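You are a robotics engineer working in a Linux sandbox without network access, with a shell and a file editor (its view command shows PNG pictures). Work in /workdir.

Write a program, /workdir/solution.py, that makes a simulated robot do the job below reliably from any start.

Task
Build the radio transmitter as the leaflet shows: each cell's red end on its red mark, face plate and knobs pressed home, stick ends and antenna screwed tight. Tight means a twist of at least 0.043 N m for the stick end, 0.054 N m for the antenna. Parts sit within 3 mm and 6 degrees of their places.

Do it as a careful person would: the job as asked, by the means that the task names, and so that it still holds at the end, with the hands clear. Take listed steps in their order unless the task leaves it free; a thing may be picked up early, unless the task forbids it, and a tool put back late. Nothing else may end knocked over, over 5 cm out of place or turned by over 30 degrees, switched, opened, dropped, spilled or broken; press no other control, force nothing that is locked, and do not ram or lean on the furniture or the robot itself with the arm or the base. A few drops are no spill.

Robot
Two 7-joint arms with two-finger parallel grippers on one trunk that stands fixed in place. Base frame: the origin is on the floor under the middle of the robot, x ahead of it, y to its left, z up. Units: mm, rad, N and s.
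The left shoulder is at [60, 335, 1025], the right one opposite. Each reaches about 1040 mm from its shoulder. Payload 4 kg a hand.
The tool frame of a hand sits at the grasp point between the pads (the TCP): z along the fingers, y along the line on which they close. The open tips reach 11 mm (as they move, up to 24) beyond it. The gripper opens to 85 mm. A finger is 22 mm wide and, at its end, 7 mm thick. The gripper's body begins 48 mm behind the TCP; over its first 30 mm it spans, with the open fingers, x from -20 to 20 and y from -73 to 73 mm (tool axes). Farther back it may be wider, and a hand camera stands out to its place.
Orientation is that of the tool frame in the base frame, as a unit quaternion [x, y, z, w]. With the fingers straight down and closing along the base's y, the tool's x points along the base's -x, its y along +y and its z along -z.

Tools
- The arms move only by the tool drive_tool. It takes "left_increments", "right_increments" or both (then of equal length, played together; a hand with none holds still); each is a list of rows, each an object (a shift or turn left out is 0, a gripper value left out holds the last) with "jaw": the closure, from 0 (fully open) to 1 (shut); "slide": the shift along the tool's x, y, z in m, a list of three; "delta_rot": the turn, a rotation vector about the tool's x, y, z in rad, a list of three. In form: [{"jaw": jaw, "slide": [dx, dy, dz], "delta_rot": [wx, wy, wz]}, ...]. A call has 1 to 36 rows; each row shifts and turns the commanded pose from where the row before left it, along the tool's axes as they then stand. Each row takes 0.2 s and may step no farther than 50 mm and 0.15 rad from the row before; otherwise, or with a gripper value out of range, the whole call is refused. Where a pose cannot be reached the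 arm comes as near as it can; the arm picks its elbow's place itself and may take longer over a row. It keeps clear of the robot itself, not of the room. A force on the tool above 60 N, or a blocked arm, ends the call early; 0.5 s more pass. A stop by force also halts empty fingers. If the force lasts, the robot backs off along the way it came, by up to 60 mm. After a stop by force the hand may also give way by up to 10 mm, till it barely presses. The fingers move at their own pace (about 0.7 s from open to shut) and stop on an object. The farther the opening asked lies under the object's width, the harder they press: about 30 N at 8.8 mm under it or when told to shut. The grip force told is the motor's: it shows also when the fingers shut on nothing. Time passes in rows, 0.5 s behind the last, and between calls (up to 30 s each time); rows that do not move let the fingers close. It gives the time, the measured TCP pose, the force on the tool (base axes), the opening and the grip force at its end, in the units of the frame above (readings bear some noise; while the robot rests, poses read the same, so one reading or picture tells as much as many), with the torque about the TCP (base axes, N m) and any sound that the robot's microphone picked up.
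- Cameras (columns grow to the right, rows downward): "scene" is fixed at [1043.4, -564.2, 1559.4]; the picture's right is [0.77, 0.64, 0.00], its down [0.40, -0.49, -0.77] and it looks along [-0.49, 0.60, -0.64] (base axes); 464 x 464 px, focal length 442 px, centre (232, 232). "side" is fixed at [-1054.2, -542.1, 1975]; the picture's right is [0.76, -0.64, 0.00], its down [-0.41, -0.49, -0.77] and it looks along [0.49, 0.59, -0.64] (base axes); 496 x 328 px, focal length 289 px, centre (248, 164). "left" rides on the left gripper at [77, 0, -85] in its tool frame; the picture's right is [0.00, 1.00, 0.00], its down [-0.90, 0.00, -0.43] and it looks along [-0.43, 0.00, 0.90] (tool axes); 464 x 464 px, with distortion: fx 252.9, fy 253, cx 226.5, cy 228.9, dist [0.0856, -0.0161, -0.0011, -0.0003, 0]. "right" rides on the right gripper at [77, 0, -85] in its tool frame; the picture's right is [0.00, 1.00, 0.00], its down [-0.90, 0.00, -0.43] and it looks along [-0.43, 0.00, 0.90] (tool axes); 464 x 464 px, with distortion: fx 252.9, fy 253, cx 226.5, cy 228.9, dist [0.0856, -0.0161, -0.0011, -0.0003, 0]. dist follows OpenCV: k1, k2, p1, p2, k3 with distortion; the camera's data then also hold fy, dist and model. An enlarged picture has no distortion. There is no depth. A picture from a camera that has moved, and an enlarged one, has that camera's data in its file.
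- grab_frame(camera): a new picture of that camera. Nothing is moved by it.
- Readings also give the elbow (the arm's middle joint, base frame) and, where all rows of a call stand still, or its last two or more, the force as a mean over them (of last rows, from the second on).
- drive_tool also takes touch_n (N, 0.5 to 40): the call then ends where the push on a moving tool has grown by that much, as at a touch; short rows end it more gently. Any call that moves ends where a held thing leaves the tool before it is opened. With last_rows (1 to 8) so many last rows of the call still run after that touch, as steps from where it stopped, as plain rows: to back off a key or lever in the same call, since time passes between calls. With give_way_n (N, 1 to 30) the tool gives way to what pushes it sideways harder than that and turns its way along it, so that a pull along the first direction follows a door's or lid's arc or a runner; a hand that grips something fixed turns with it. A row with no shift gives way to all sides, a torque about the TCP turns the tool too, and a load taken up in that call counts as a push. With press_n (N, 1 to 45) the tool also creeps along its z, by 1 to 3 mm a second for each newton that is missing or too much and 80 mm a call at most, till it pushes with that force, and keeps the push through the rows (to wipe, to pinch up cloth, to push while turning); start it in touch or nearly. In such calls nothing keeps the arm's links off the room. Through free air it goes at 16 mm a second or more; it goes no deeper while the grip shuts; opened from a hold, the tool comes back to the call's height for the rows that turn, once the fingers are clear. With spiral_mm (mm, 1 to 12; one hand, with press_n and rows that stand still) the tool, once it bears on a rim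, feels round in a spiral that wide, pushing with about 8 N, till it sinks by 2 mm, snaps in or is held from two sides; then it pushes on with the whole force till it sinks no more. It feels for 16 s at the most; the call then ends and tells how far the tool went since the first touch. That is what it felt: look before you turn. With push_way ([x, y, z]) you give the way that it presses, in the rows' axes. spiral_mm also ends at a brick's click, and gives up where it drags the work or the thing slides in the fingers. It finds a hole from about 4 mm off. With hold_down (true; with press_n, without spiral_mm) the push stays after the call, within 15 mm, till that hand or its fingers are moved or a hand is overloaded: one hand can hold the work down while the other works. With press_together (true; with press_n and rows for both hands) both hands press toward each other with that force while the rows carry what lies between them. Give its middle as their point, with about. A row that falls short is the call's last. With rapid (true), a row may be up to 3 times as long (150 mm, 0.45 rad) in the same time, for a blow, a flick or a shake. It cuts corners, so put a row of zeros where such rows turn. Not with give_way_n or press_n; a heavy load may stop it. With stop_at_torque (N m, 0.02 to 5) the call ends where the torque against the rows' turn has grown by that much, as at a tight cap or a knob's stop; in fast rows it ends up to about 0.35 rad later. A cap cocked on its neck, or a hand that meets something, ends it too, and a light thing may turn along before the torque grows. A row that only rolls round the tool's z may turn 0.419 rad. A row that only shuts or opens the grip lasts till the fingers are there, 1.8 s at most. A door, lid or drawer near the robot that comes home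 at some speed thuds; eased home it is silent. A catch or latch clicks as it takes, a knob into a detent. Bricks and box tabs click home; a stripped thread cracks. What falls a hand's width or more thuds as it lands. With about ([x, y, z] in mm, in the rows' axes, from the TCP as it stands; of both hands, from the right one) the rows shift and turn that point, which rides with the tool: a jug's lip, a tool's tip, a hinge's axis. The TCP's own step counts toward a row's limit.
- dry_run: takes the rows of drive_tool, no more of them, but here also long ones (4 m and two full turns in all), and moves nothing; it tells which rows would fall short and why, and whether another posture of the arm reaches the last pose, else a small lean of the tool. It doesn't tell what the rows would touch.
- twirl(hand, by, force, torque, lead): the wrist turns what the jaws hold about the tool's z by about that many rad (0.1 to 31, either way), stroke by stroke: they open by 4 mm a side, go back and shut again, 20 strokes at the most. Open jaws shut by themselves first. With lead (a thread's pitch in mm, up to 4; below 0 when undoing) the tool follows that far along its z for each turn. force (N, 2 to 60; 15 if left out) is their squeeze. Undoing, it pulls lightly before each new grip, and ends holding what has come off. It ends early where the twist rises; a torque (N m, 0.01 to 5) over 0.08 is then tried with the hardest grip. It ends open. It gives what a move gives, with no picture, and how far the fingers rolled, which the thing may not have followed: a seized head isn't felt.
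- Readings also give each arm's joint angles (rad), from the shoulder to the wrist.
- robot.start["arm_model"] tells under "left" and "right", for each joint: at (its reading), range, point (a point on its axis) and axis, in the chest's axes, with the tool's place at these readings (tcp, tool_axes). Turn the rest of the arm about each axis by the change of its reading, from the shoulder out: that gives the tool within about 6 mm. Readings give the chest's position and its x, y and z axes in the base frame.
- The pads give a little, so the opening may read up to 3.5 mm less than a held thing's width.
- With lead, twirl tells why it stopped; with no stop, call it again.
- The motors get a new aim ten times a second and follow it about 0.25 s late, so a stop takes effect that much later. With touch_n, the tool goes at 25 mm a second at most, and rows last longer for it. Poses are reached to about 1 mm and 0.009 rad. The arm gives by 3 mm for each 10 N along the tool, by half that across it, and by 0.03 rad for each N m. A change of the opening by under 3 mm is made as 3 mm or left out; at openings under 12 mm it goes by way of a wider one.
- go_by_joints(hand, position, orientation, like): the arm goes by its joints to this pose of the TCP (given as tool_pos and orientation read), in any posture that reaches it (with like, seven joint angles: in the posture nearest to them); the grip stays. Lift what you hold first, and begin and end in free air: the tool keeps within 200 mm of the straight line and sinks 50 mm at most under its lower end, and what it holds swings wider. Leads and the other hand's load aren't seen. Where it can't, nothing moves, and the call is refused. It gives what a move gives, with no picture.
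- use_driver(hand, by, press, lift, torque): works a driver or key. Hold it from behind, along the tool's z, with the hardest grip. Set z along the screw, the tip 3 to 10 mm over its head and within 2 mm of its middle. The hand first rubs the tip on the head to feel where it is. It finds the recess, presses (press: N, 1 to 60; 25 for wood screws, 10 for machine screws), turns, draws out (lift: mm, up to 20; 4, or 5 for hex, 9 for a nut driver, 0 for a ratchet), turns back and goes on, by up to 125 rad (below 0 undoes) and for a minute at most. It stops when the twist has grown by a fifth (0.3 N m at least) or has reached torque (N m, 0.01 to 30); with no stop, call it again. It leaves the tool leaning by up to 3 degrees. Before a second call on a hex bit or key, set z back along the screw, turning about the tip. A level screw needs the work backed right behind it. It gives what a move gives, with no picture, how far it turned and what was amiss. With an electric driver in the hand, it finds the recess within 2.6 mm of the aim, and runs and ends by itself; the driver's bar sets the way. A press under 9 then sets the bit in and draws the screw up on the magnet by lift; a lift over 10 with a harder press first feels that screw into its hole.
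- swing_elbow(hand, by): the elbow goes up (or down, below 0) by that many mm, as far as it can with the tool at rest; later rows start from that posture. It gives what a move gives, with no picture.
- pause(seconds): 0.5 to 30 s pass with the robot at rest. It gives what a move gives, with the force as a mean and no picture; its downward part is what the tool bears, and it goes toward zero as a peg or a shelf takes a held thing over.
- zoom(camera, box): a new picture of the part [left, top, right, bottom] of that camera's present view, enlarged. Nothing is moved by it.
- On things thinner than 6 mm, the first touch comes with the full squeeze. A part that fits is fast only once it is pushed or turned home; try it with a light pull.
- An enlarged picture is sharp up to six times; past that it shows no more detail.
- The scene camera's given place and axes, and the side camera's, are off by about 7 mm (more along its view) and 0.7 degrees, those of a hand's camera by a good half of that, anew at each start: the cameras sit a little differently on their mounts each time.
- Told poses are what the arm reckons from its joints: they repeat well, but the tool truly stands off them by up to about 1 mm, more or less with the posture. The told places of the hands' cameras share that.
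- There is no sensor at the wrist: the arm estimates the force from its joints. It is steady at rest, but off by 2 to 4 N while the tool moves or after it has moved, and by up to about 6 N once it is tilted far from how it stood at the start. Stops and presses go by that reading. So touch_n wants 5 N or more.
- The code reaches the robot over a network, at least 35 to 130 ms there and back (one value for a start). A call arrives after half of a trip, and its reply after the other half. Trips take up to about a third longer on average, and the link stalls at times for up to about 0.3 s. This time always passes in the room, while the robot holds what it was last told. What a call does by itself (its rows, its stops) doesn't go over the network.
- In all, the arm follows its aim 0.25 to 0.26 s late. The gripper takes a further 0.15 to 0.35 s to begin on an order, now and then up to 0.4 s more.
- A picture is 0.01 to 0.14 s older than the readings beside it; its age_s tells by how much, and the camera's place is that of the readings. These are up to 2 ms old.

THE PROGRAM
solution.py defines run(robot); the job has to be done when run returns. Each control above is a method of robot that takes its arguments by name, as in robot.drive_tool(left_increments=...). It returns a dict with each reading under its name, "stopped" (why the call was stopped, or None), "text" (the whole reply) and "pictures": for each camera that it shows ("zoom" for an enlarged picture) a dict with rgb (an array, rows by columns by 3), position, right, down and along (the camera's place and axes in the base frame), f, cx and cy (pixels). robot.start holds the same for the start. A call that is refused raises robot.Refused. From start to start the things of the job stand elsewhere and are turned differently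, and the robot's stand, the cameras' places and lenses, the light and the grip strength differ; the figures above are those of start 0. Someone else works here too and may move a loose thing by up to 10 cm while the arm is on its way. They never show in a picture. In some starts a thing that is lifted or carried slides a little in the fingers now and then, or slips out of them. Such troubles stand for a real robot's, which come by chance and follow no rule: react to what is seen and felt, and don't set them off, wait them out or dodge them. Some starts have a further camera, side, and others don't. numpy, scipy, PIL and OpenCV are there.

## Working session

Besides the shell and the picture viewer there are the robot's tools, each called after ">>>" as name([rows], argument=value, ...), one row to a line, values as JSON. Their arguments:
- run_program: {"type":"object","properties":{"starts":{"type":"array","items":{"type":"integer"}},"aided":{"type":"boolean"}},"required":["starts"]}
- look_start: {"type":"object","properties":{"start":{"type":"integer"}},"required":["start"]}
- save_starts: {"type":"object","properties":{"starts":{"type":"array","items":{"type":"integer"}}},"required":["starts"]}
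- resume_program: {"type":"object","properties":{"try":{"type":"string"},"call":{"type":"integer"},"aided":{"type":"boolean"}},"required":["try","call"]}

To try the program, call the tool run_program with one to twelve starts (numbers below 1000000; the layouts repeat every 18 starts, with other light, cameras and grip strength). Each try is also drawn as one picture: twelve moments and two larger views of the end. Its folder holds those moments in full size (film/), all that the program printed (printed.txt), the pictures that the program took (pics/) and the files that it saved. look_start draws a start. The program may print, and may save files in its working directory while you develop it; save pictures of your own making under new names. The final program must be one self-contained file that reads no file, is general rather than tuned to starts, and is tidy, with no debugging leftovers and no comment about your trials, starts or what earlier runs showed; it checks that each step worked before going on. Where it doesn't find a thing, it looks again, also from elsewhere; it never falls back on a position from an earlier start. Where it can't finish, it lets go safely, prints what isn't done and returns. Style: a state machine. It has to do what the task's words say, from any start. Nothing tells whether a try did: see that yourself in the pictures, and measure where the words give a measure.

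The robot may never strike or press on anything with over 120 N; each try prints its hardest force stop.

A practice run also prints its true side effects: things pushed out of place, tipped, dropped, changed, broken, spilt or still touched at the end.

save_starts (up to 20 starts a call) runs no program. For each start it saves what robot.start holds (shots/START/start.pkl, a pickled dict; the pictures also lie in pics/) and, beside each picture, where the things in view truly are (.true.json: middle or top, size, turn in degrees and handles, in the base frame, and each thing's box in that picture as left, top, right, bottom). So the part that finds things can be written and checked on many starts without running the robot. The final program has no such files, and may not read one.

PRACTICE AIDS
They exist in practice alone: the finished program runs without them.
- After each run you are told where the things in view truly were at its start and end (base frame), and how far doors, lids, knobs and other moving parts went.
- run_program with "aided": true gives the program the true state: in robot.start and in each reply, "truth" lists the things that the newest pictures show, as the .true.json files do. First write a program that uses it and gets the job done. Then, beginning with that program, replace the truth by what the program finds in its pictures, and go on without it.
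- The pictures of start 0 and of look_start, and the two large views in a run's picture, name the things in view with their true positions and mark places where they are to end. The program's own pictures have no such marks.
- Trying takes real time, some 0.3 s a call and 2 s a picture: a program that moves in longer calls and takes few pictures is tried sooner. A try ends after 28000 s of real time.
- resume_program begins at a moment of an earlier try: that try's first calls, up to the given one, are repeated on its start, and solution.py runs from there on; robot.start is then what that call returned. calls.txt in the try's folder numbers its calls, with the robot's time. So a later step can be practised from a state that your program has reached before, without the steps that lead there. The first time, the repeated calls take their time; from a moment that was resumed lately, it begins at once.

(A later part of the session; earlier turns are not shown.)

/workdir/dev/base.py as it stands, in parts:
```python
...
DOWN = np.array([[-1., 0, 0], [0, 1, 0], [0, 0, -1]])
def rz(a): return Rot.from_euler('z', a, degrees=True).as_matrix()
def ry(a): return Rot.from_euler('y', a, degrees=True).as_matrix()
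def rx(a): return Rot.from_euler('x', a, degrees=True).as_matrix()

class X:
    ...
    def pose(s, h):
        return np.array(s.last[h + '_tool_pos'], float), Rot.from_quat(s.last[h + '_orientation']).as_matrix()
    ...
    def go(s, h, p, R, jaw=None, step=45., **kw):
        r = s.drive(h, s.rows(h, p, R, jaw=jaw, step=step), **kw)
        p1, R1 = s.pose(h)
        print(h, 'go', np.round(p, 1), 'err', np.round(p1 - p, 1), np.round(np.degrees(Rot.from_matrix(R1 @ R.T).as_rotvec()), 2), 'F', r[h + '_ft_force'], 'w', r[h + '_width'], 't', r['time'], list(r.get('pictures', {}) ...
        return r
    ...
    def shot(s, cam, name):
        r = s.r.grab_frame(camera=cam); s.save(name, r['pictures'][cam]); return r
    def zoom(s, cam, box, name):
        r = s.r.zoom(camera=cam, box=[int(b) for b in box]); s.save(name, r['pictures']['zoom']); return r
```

View /workdir/v/a.png

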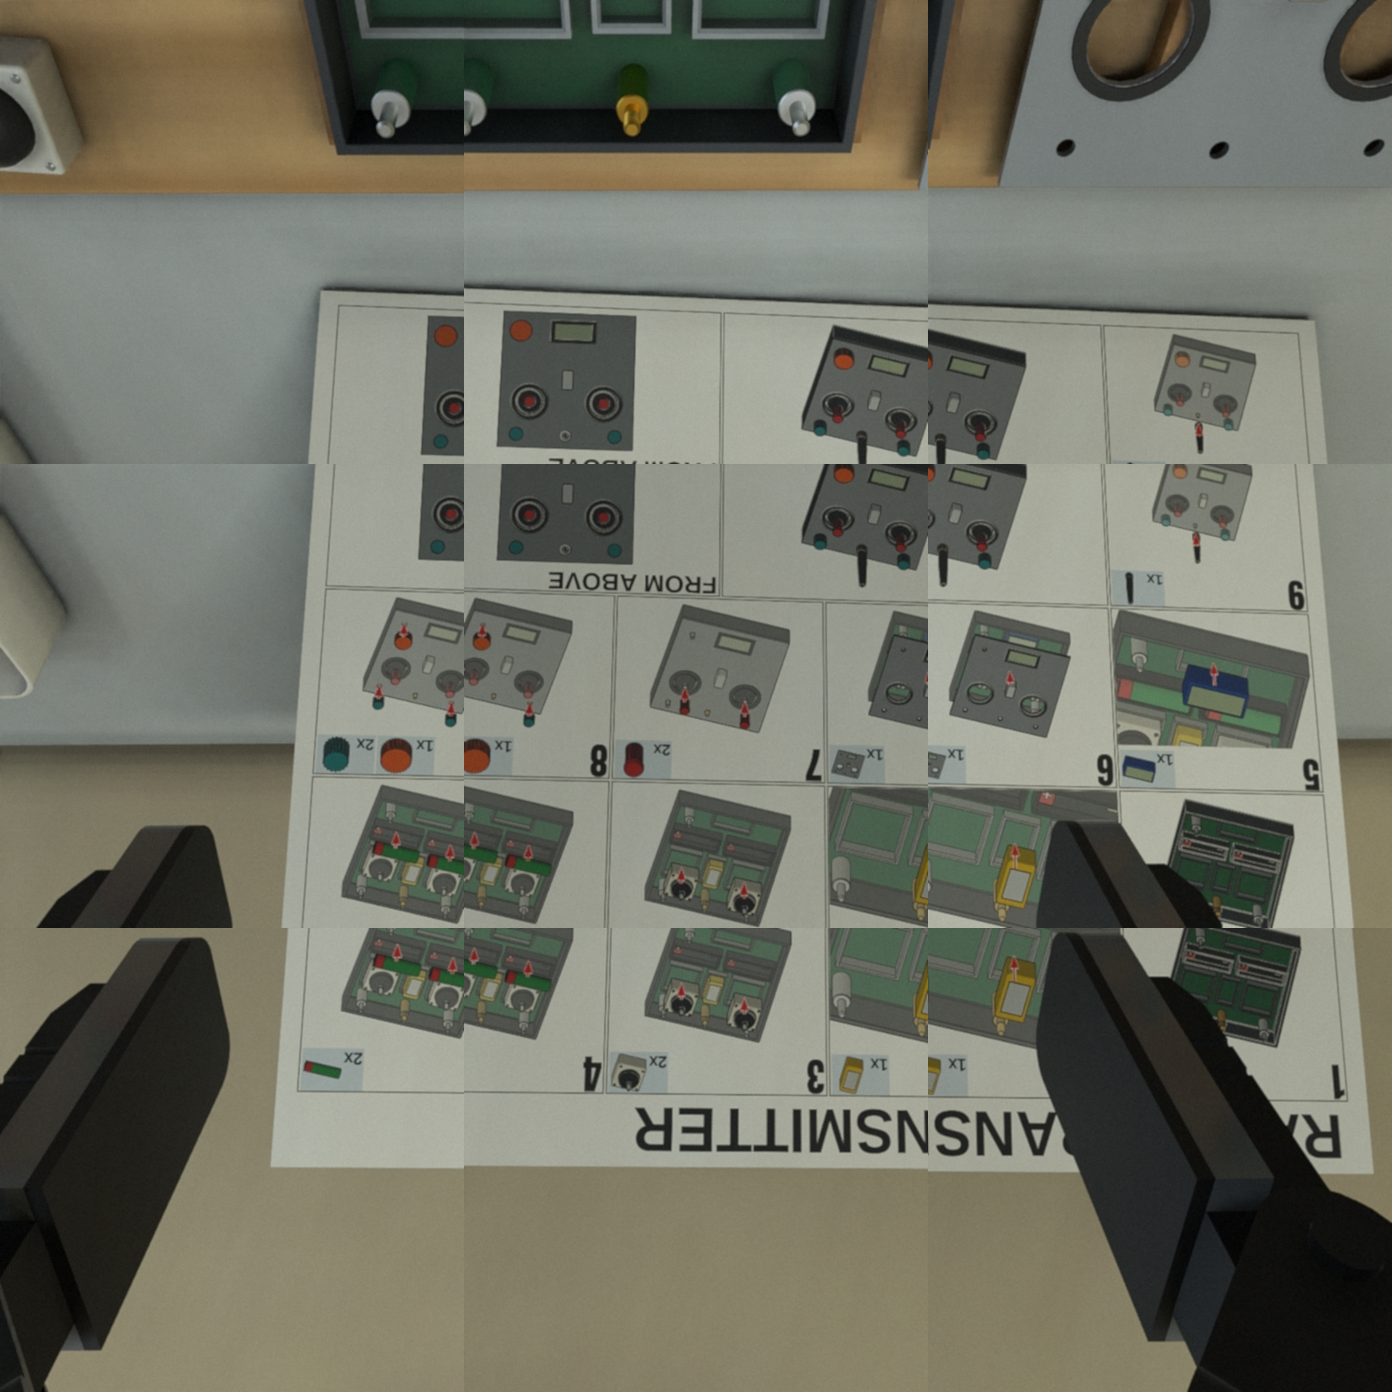

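```bash
cd /workdir; cat >> dev/base.py <<'EOF'
    def campic(s, h):
        p, R = s.pose(h)
        return p + R @ np.array([77., 0, -85]), R @ CAMR
    def px(s, h, P):
        c, A = s.campic(h); q = A.T @ (np.array(P, float) - c)
        x, y = q[0] / q[2], q[1] / q[2]
        return 226.5 + 252.9 * x, 228.9 + 253 * y, q[2]
    def zoom_at(s, h, P, mm, name):
        u, v, d = s.px(h, P); hw = max(39, 252.9 * mm / d / 2)
        u = np.clip(u, hw, 464 - hw); v = np.clip(v, hw, 464 - hw)
        return s.zoom(h, [u - hw, v - hw, u + hw, v + hw], name)
    def aim(s, h, P, dist, R, off=0):
        """put the camera at dist from P, P on a ray off degrees up from the optical axis"""
        ray = R @ CAMR @ np.array([0, -np.sin(np.radians(off)), np.cos(np.radians(off))])
        c = np.array(P, float) - dist * ray
        return s.go(h, c - R @ np.array([77., 0, -85]), R)
a_ = np.arctan2(0.43, 0.903)
CAMR = np.array([[0, 1, 0], [-np.cos(a_), 0, -np.sin(a_)], [-np.sin(a_), 0, np.cos(a_)]]).T
EOF
cat dev/base.py > solution.py; cat >> solution.py <<'EOF'

def run(robot):
    x = X(robot)
    r = x.go('left', [800, -20, 1010], ry(-40) @ DOWN)
    x.shot('left','leaf')
    for i,u in enumerate((40,170,300)):
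        for j,v in enumerate((10,130,250)):
            r = x.zoom('left', [u, v, u+130, v+130], f'leaf_{i}{j}')
    r = x.go('left', [680, 0, 1050], DOWN)
    C=[685,-5,770]
    # top view
    x.aim('left', C, 250, DOWN, off=25.5)
    x.shot('left','case_top')
    for i,dy in enumerate((-50,50)):
        for j,dx in enumerate((-50,50)):
            x.zoom_at('left',[685+dx,-5+dy,770],115,f'case_top_{i}{j}')
    x.aim('left', C, 250, ry(-25)@DOWN, off=5)
    x.shot('left','case_obl')
    for i,dy in enumerate((-50,50)):
        for j,dx in enumerate((-50,50)):
            x.zoom_at('left',[685+dx,-5+dy,770],115,f'case_obl_{i}{j}')
    x.go('left', [680, 0, 950], DOWN)
    x.aim('left', C, 250, rx(-20)@rz(-90)@DOWN, off=0)
    x.shot('left','case_side')
    for i,dy in enumerate((-50,50)):
        for j,dx in enumerate((-50,50)):
            x.zoom_at('left',[685+dx,-5+dy,770],115,f'case_side_{i}{j}')
    x.go('left', [680, 100, 950], DOWN)
    x.aim('left', [710,200,770], 250, DOWN, off=25.5)
    x.shot('left','plate_top')
    for i,dy in enumerate((-50,50)):
        for j,dx in enumerate((-50,50)):
            x.zoom_at('left',[710+dx,200+dy,770],115,f'plate_top_{i}{j}')
    x.aim('left', [710,200,770], 250, ry(-35)@DOWN, off=5)
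    x.shot('left','plate_obl')
    x.zoom_at('left',[710,200,775],60,f'plate_obl_0')
    x.zoom_at('left',[625,200,765],200,f'plate_obl_1')
    x.go('left', [600, 200, 950], DOWN)
    for n,P in (('trim',[534,237,760]),('menu',[565,22,760])):
        x.aim('left', P, 180, DOWN, off=25.5); x.zoom_at('left',P,50,n+'_top')
        x.aim('left', P, 180, ry(-35)@DOWN, off=10); x.zoom_at('left',P,50,n+'_obl')
    x.go('left', [500, 250, 1000], DOWN)
    for n,P,s in (('gimbal',[528,-151,778],80),('radio',[705,-270,762],60),('disp',[689,-192,765],70),('cell',[570,-204,761],90),('stick',[609,-127,759],40),('ant',[780,-277,796],110)):
        x.aim('right', P, 220, DOWN, off=25.5); x.zoom_at('right',P,s,n+'_top')
        x.aim('right', P, 220, ry(-35)@DOWN, off=10); x.zoom_at('right',P,s,n+'_obl')
        if n=='stick':
            x.aim('right', P, 200, rz(28)@ry(-40)@DOWN, off=10); x.zoom_at('right',P,s,n+'_end')
            x.zoom_at('right',[660,-277,759],s,n+'_end2')
        x.go('right', x.pose('right')[0]*[1,1,0]+[0,0,950], DOWN)
    x.aim('right', [660,-277,759], 200, rz(-17)@ry(-40)@DOWN, off=10); x.zoom_at('right',[660,-277,759],40,'stick_end2')
EOF
```

```text
(no output)
```

>>> run_program(starts=[0], aided=true)

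```text
start 0: the program ran to its end; ended at 84 s after 87 calls; force stops 0; side effects: none; picture: runs/003_start0/film.png
truly, at the start (base frame, mm): stick gimbal middle [528.0, -151.0, 778.0], turned 56.0 degrees; stick gimbal middle [765.0, -220.0, 778.0], turned -94.0 degrees; radio module middle [705.0, -270.0, 762.0], turned -6.0 degrees; display module middle [689.0, -192.0, 765.0], turned -43.0 degrees; round cell middle [570.0, -204.0, 761.0], turned 0.0 degrees; round cell middle [570.0, -266.0, 761.0], turned -180.0 degrees; stick end middle [609.0, -127.0, 759.0], turned 28.0 degrees; stick end middle [660.0, -277.0, 759.0], turned 163.0 degrees; trim knob middle [534.0, 237.0, 760.0], turned 114.0 degrees; trim knob middle [597.0, 191.0, 760.0], turned 18.0 degrees; face plate middle [710.0, 200.0, 774.0], turned -90.0 degrees; menu knob middle [565.0, 22.0, 760.0], turned 162.0 degrees; antenna middle [780.0, -277.0, 796.0], turned -90.0 degrees; folded teal t-shirt middle [638.0, -435.0, 771.0], turned -89.0 degrees; folded teal t-shirt middle [647.0, -442.0, 750.0], turned -91.0 degrees; gear grease jar middle [590.0, 370.0, 769.0], turned -90.0 degrees
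truly, at the end (base frame, mm): stick gimbal middle [528.0, -151.0, 778.0], turned 56.0 degrees; stick gimbal middle [765.0, -220.0, 778.0], turned -94.0 degrees; radio module middle [705.0, -270.0, 762.0], turned -6.0 degrees; display module middle [689.0, -192.0, 765.0], turned -43.0 degrees; round cell middle [570.0, -204.0, 761.0], turned 0.0 degrees; round cell middle [570.0, -266.0, 761.0], turned -180.0 degrees; stick end middle [609.0, -127.0, 759.0], turned 28.0 degrees; stick end middle [660.0, -277.0, 759.0], turned 163.0 degrees; trim knob middle [534.0, 237.0, 760.0], turned 114.0 degrees; trim knob middle [597.0, 191.0, 760.0], turned 18.0 degrees; face plate middle [710.0, 200.0, 774.0], turned -90.0 degrees; menu knob middle [565.0, 22.0, 760.0], turned 162.0 degrees; antenna middle [780.0, -277.0, 796.0], turned -90.0 degrees; folded teal t-shirt middle [638.0, -435.0, 771.0], turned -89.0 degrees; folded teal t-shirt middle [647.0, -442.0, 750.0], turned -91.0 degrees; gear grease jar middle [590.0, 370.0, 769.0], turned -90.0 degrees
1.8] w 85.1 t 29.8 []
left go [642.1  22.  855. ] err [-0.8 -1.2 -1.7] [ 0.34  0.69 -0.11] F [-1.3, -0.6, -0.5] w 85.1 t 32.0 []
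left go [538.   22.  849.1] err [0.6 0.7 0.2] [-0.36 -0.64  0.01] F [-3.4, -1.2, -0.3] w 85.1 t 33.9 []
left go [ 500  250 1000] err [ 1.3 -0.6  0.6] [-0.11  0.34 -0.23] F [0.6, -0.1, -0.8] w 85.1 t 36.0 []
right go [ 605.1 -151.   913. ] err [0.1 0.2 0. ] [ 0.11 -0.11  0.  ] F [0.3, 0.5, 0.1] w 85.1 t 38.7 []
right go [ 470.2 -151.   892.6] err [-0.6  0.2  0.4] [-0.18  0.09 -0.18] F [0.4, 2.7, -2.5] w 85.1 t 41.6 []
right go [ 469.6 -150.8  950. ] err [-0.1 -0.1 -0.9] [0.34 0.23 0.34] F [-1.1, 1.6, 0.1] w 85.1 t 43.6 []
right go [ 782.1 -270.   897. ] err [-12.9   4.8   3.8] [-0.34 -0.34 -0.23] F [-0.1, 1.1, 0.3] w 85.1 t 46.3 []
right go [ 647.2 -270.   876.6] err [-0.6 -0.4  1.2] [0.18 0.34 0.18] F [1.0, 2.0, -2.0] w 85.1 t 49.3 []
right go [ 646.6 -270.4  950. ] err [ 0.2  0.6 -1. ] [ 0.11 -0.23  0.11] F [-0.3, 0.2, -1.0] w 85.1 t 51.4 []
right go [ 766.1 -192.   900. ] err [-7.5 -5.3  1.6] [ 0.   -0.23  0.11] F [-0.5, -0.5, -1.6] w 85.1 t 53.4 []
right go [ 631.2 -192.   879.6] err [0.4 0.8 0.7] [ 0.11 -0.17  0.03] F [0.6, 2.1, -0.8] w 85.1 t 56.7 []
right go [ 631.6 -191.2  950. ] err [0.3 1.1 0.2] [ 0.    0.11 -0.46] F [-0.2, 1.7, 0.9] w 85.1 t 58.7 []
right go [ 647.1 -204.   896. ] err [ 0.3 -1.  -0.7] [-0.11  0.23  0.  ] F [-0.6, 0.8, -0.1] w 85.1 t 59.7 []
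right go [ 512.2 -204.   875.6] err [-0.8 -0.5 -0.5] [-0.03 -0.28  0.11] F [1.9, 2.3, -1.3] w 85.1 t 62.3 []
right go [ 511.4 -204.5  950. ] err [0.8 0.5 0.8] [0.11 0.11 0.34] F [-1.6, 0.1, 0.9] w 85.1 t 64.8 []
right go [ 686.1 -127.   894. ] err [ 0.4 -1.8 -0.7] [-0.34  0.23 -0.34] F [-0.6, 1.2, 1.4] w 85.1 t 66.4 []
right go [ 551.2 -127.   873.6] err [0.  0.3 0.3] [ 0.25 -0.17 -0.04] F [1.2, 1.3, -0.3] w 85.1 t 69.0 []
right go [ 563.9 -151.   856.8] err [-0.1  1.2 -0.5] [ 0.04 -0.04  0.35] F [0.6, 2.2, 0.4] w 85.1 t 70.8 []
right go [ 563.8 -149.8  950. ] err [-0.3 -0.1  0.5] [-0.11 -0.11 -0.34] F [0.3, -0.2, 0.6] w 85.1 t 73.6 []
right go [ 857.1 -277.   931. ] err [-101.1   43.1    5.3] [-0.11 -0.23 -0.11] F [-2.0, 0.8, 0.1] w 85.1 t 76.4 []
right go [ 722.2 -277.   910.6] err [-0.6  0.2  0.4] [ 0.11 -0.17  0.03] F [-1.8, 2.2, 0.7] w 85.1 t 79.0 []
right go [ 721.6 -276.8  950. ] err [ 0.2 -0.1  0.5] [ 0.    0.11 -0.11] F [0.7, 0.7, 0.3] w 85.1 t 81.0 []
right go [ 611.1 -262.1  856.8] err [ 0.3 -0.7 -1.1] [0.09 0.15 0.01] F [-0.4, 2.9, -1.3] w 85.1 t 83.7 []
```

```bash
cd /workdir/runs/003_start0; head -30 printed.txt; cat > /workdir/dev/mont.py <<'EOF'
import sys,cv2,numpy as np
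out,nc=sys.argv[1],int(sys.argv[2])
ims=[cv2.imread(f) for f in sys.argv[3:]]
h=max(i.shape[0] for i in ims); w=max(i.shape[1] for i in ims)
L=[]
for f,i in zip(sys.argv[3:],ims):
    c=np.zeros((h,w,3),np.uint8); c[:i.shape[0],:i.shape[1]]=i
    cv2.putText(c,f.split('/')[-1][:-4],(4,14),0,0.5,(0,255,255),1); L.append(c)
while len(L)%nc: L.append(np.zeros((h,w,3),np.uint8))
cv2.imwrite(out,np.vstack([np.hstack(L[i:i+nc]) for i in range(0,len(L),nc)]))
EOF
python3 -c "
import cv2,numpy as np
cv2.imwrite('/workdir/v/a.png',np.vstack([np.hstack([cv2.imread(f'leaf_{i}{j}.png') for i in range(3)]) for j in range(3)])[::-1,::-1])"
python3 /workdir/dev/mont.py /workdir/v/b.png 3 case_top_00.png case_top_10.png case_top.png case_top_01.png case_top_11.png case_obl.png
```

```text
left go [ 800  -20 1010] err [-0.5  0.2 -0.7] [0.   0.27 0.  ] F [-2.4, -1.8, -1.6] w 85.1 t 2.7 []
left go [ 680    0 1050] err [ 46.3  -6.4 -17.6] [ -0.34 -16.44   0.  ] F [-0.2, -1.3, -0.9] w 85.1 t 5.8 []
left go [762.2  -5.  935. ] err [-35.2  -0.9  93.3] [ -0.46 -15.98   0.11] F [-1.5, -2.2, 0.1] w 85.1 t 6.8 []
left go [612.5  -5.  900.8] err [ 0.2 -0.4 -0.8] [ 0.14 -0.07 -0.09] F [-2.7, -2.2, 0.2] w 85.1 t 10.7 []
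left go [680   0 950] err [-4.2  0.7 -1.2] [ 0.11 -1.38  0.23] F [0.0, -0.6, -1.4] w 85.1 t 14.0 []
left go [685.   71.8 891.8] err [ -3.8 -33.6  27.2] [ 6.89  7.37 42.73] F [-1.2, -1.2, 0.1] w 85.1 t 16.7 []
left go [680 100 950] err [-0.3 -0.1 -0.2] [ 0.11 -0.11 -0.34] F [-1.2, -1.7, 0.2] w 85.1 t 19.0 []
left go [787.2 200.  935. ] err [-46.4 -40.9   5.3] [-0.11 -0.46  0.23] F [-1.0, 0.0, 0.0] w 85.1 t 21.0 []
left go [615.9 200.  886.3] err [-0.3  0.4  0.5] [ 0.18 -0.02 -0.18] F [-3.9, -1.7, -0.1] w 85.1 t 25.0 []
left go [600 200 950] err [ 0.  -0.5 -0.2] [-0.11  0.11 -0.11] F [0.5, -0.6, -1.0] w 85.1 t 26.9 []
left go [611.1 237.  855. ] err [-0.  -0.6 -0.8] [0. 0. 0.] F [-0.6, -1.9, -0.1] w 85.1 t 28.1 []
left go [507.  237.  849.1] err [-0.4  0.5  0.4] [ 0.01 -0.38  0.36] F [-3.3, -1.3, -1.8] w 85.1 t 29.8 []
left go [642.1  22.  855. ] err [-0.8 -1.2 -1.7] [ 0.34  0.69 -0.11] F [-1.3, -0.6, -0.5] w 85.1 t 32.0 []
left go [538.   22.  849.1] err [0.6 0.7 0.2] [-0.36 -0.64  0.01] F [-3.4, -1.2, -0.3] w 85.1 t 33.9 []
left go [ 500  250 1000] err [ 1.3 -0.6  0.6] [-0.11  0.34 -0.23] F [0.6, -0.1, -0.8] w 85.1 t 36.0 []
right go [ 605.1 -151.   913. ] err [0.1 0.2 0. ] [ 0.11 -0.11  0.  ] F [0.3, 0.5, 0.1] w 85.1 t 38.7 []
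right go [ 470.2 -151.   892.6] err [-0.6  0.2  0.4] [-0.18  0.09 -0.18] F [0.4, 2.7, -2.5] w 85.1 t 41.6 []
right go [ 469.6 -150.8  950. ] err [-0.1 -0.1 -0.9] [0.34 0.23 0.34] F [-1.1, 1.6, 0.1] w 85.1 t 43.6 []
right go [ 782.1 -270.   897. ] err [-12.9   4.8   3.8] [-0.34 -0.34 -0.23] F [-0.1, 1.1, 0.3] w 85.1 t 46.3 []
right go [ 647.2 -270.   876.6] err [-0.6 -0.4  1.2] [0.18 0.34 0.18] F [1.0, 2.0, -2.0] w 85.1 t 49.3 []
right go [ 646.6 -270.4  950. ] err [ 0.2  0.6 -1. ] [ 0.11 -0.23  0.11] F [-0.3, 0.2, -1.0] w 85.1 t 51.4 []
right go [ 766.1 -192.   900. ] err [-7.5 -5.3  1.6] [ 0.   -0.23  0.11] F [-0.5, -0.5, -1.6] w 85.1 t 53.4 []
right go [ 631.2 -192.   879.6] err [0.4 0.8 0.7] [ 0.11 -0.17  0.03] F [0.6, 2.1, -0.8] w 85.1 t 56.7 []
right go [ 631.6 -191.2  950. ] err [0.3 1.1 0.2] [ 0.    0.11 -0.46] F [-0.2, 1.7, 0.9] w 85.1 t 58.7 []
right go [ 647.1 -204.   896. ] err [ 0.3 -1.  -0.7] [-0.11  0.23  0.  ] F [-0.6, 0.8, -0.1] w 85.1 t 59.7 []
right go [ 512.2 -204.   875.6] err [-0.8 -0.5 -0.5] [-0.03 -0.28  0.11] F [1.9, 2.3, -1.3] w 85.1 t 62.3 []
right go [ 511.4 -204.5  950. ] err [0.8 0.5 0.8] [0.11 0.11 0.34] F [-1.6, 0.1, 0.9] w 85.1 t 64.8 []
right go [ 686.1 -127.   894. ] err [ 0.4 -1.8 -0.7] [-0.34  0.23 -0.34] F [-0.6, 1.2, 1.4] w 85.1 t 66.4 []
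right go [ 551.2 -127.   873.6] err [0.  0.3 0.3] [ 0.25 -0.17 -0.04] F [1.2, 1.3, -0.3] w 85.1 t 69.0 []
right go [ 563.9 -151.   856.8] err [-0.1  1.2 -0.5] [ 0.04 -0.04  0.35] F [0.6, 2.2, 0.4] w 85.1 t 70.8 []
```

View /workdir/v/a.png

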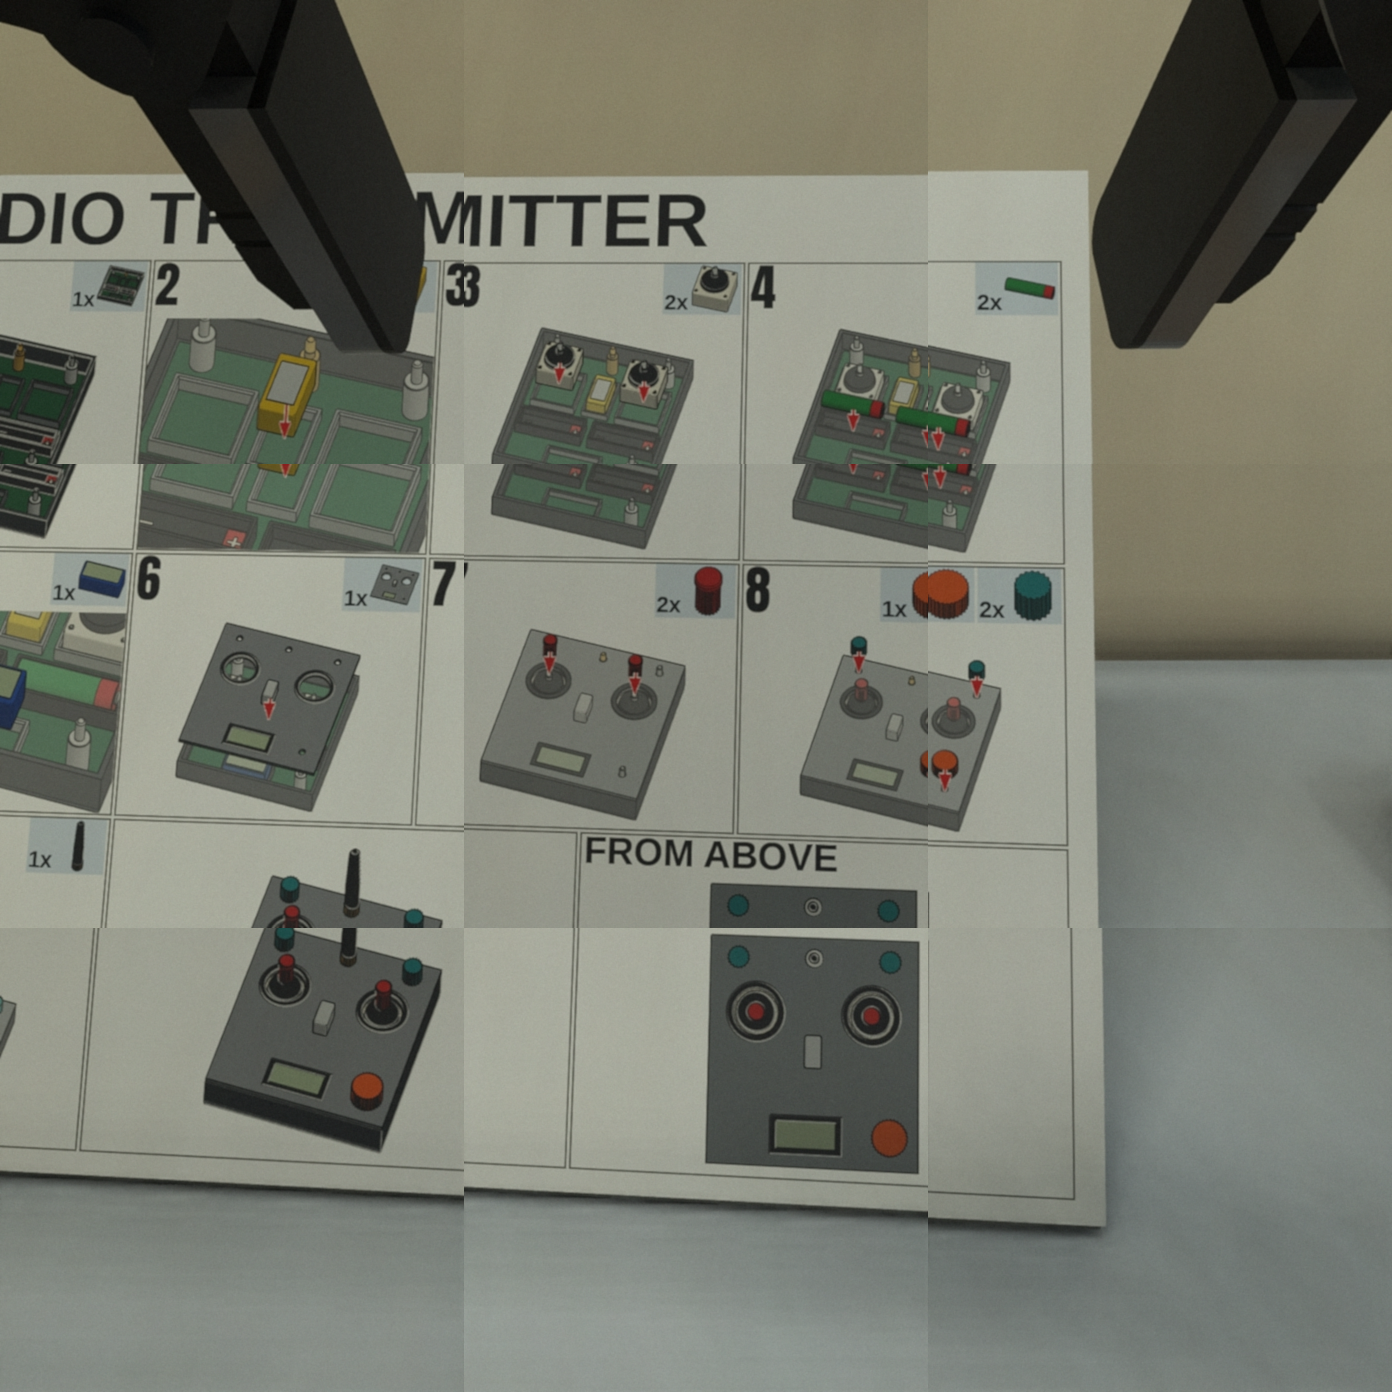

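View /workdir/v/b.png

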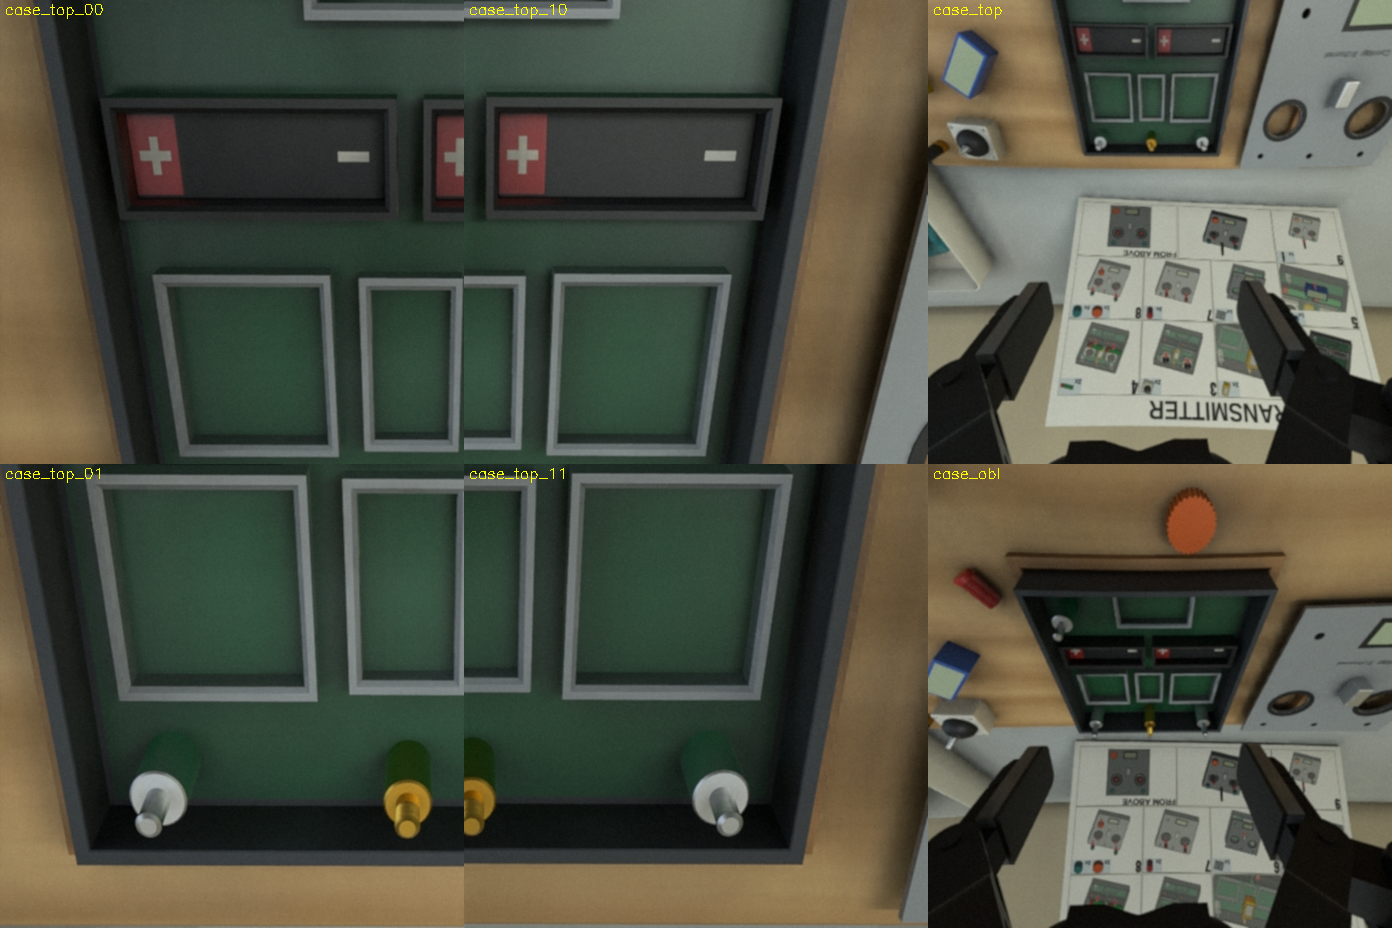

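```bash
cd /workdir/runs/003_start0; python3 /workdir/dev/mont.py /workdir/v/a.png 3 case_obl_00.png case_obl_10.png case_side.png case_obl_01.png case_obl_11.png plate_top.png plate_obl.png plate_obl_0.png plate_obl_1.png
python3 /workdir/dev/mont.py /workdir/v/b.png 4 trim_top.png trim_obl.png menu_top.png menu_obl.png gimbal_top.png gimbal_obl.png radio_top.png radio_obl.png disp_top.png disp_obl.png cell_top.png cell_obl.png
python3 /workdir/dev/mont.py /workdir/v/c.png 4 stick_top.png stick_obl.png stick_end.png stick_end2.png ant_top.png ant_obl.png plate_top_00.png plate_top_10.png case_side_00.png case_side_11.png plate_top_01.png plate_top_11.png
```

```text
(no output)
```

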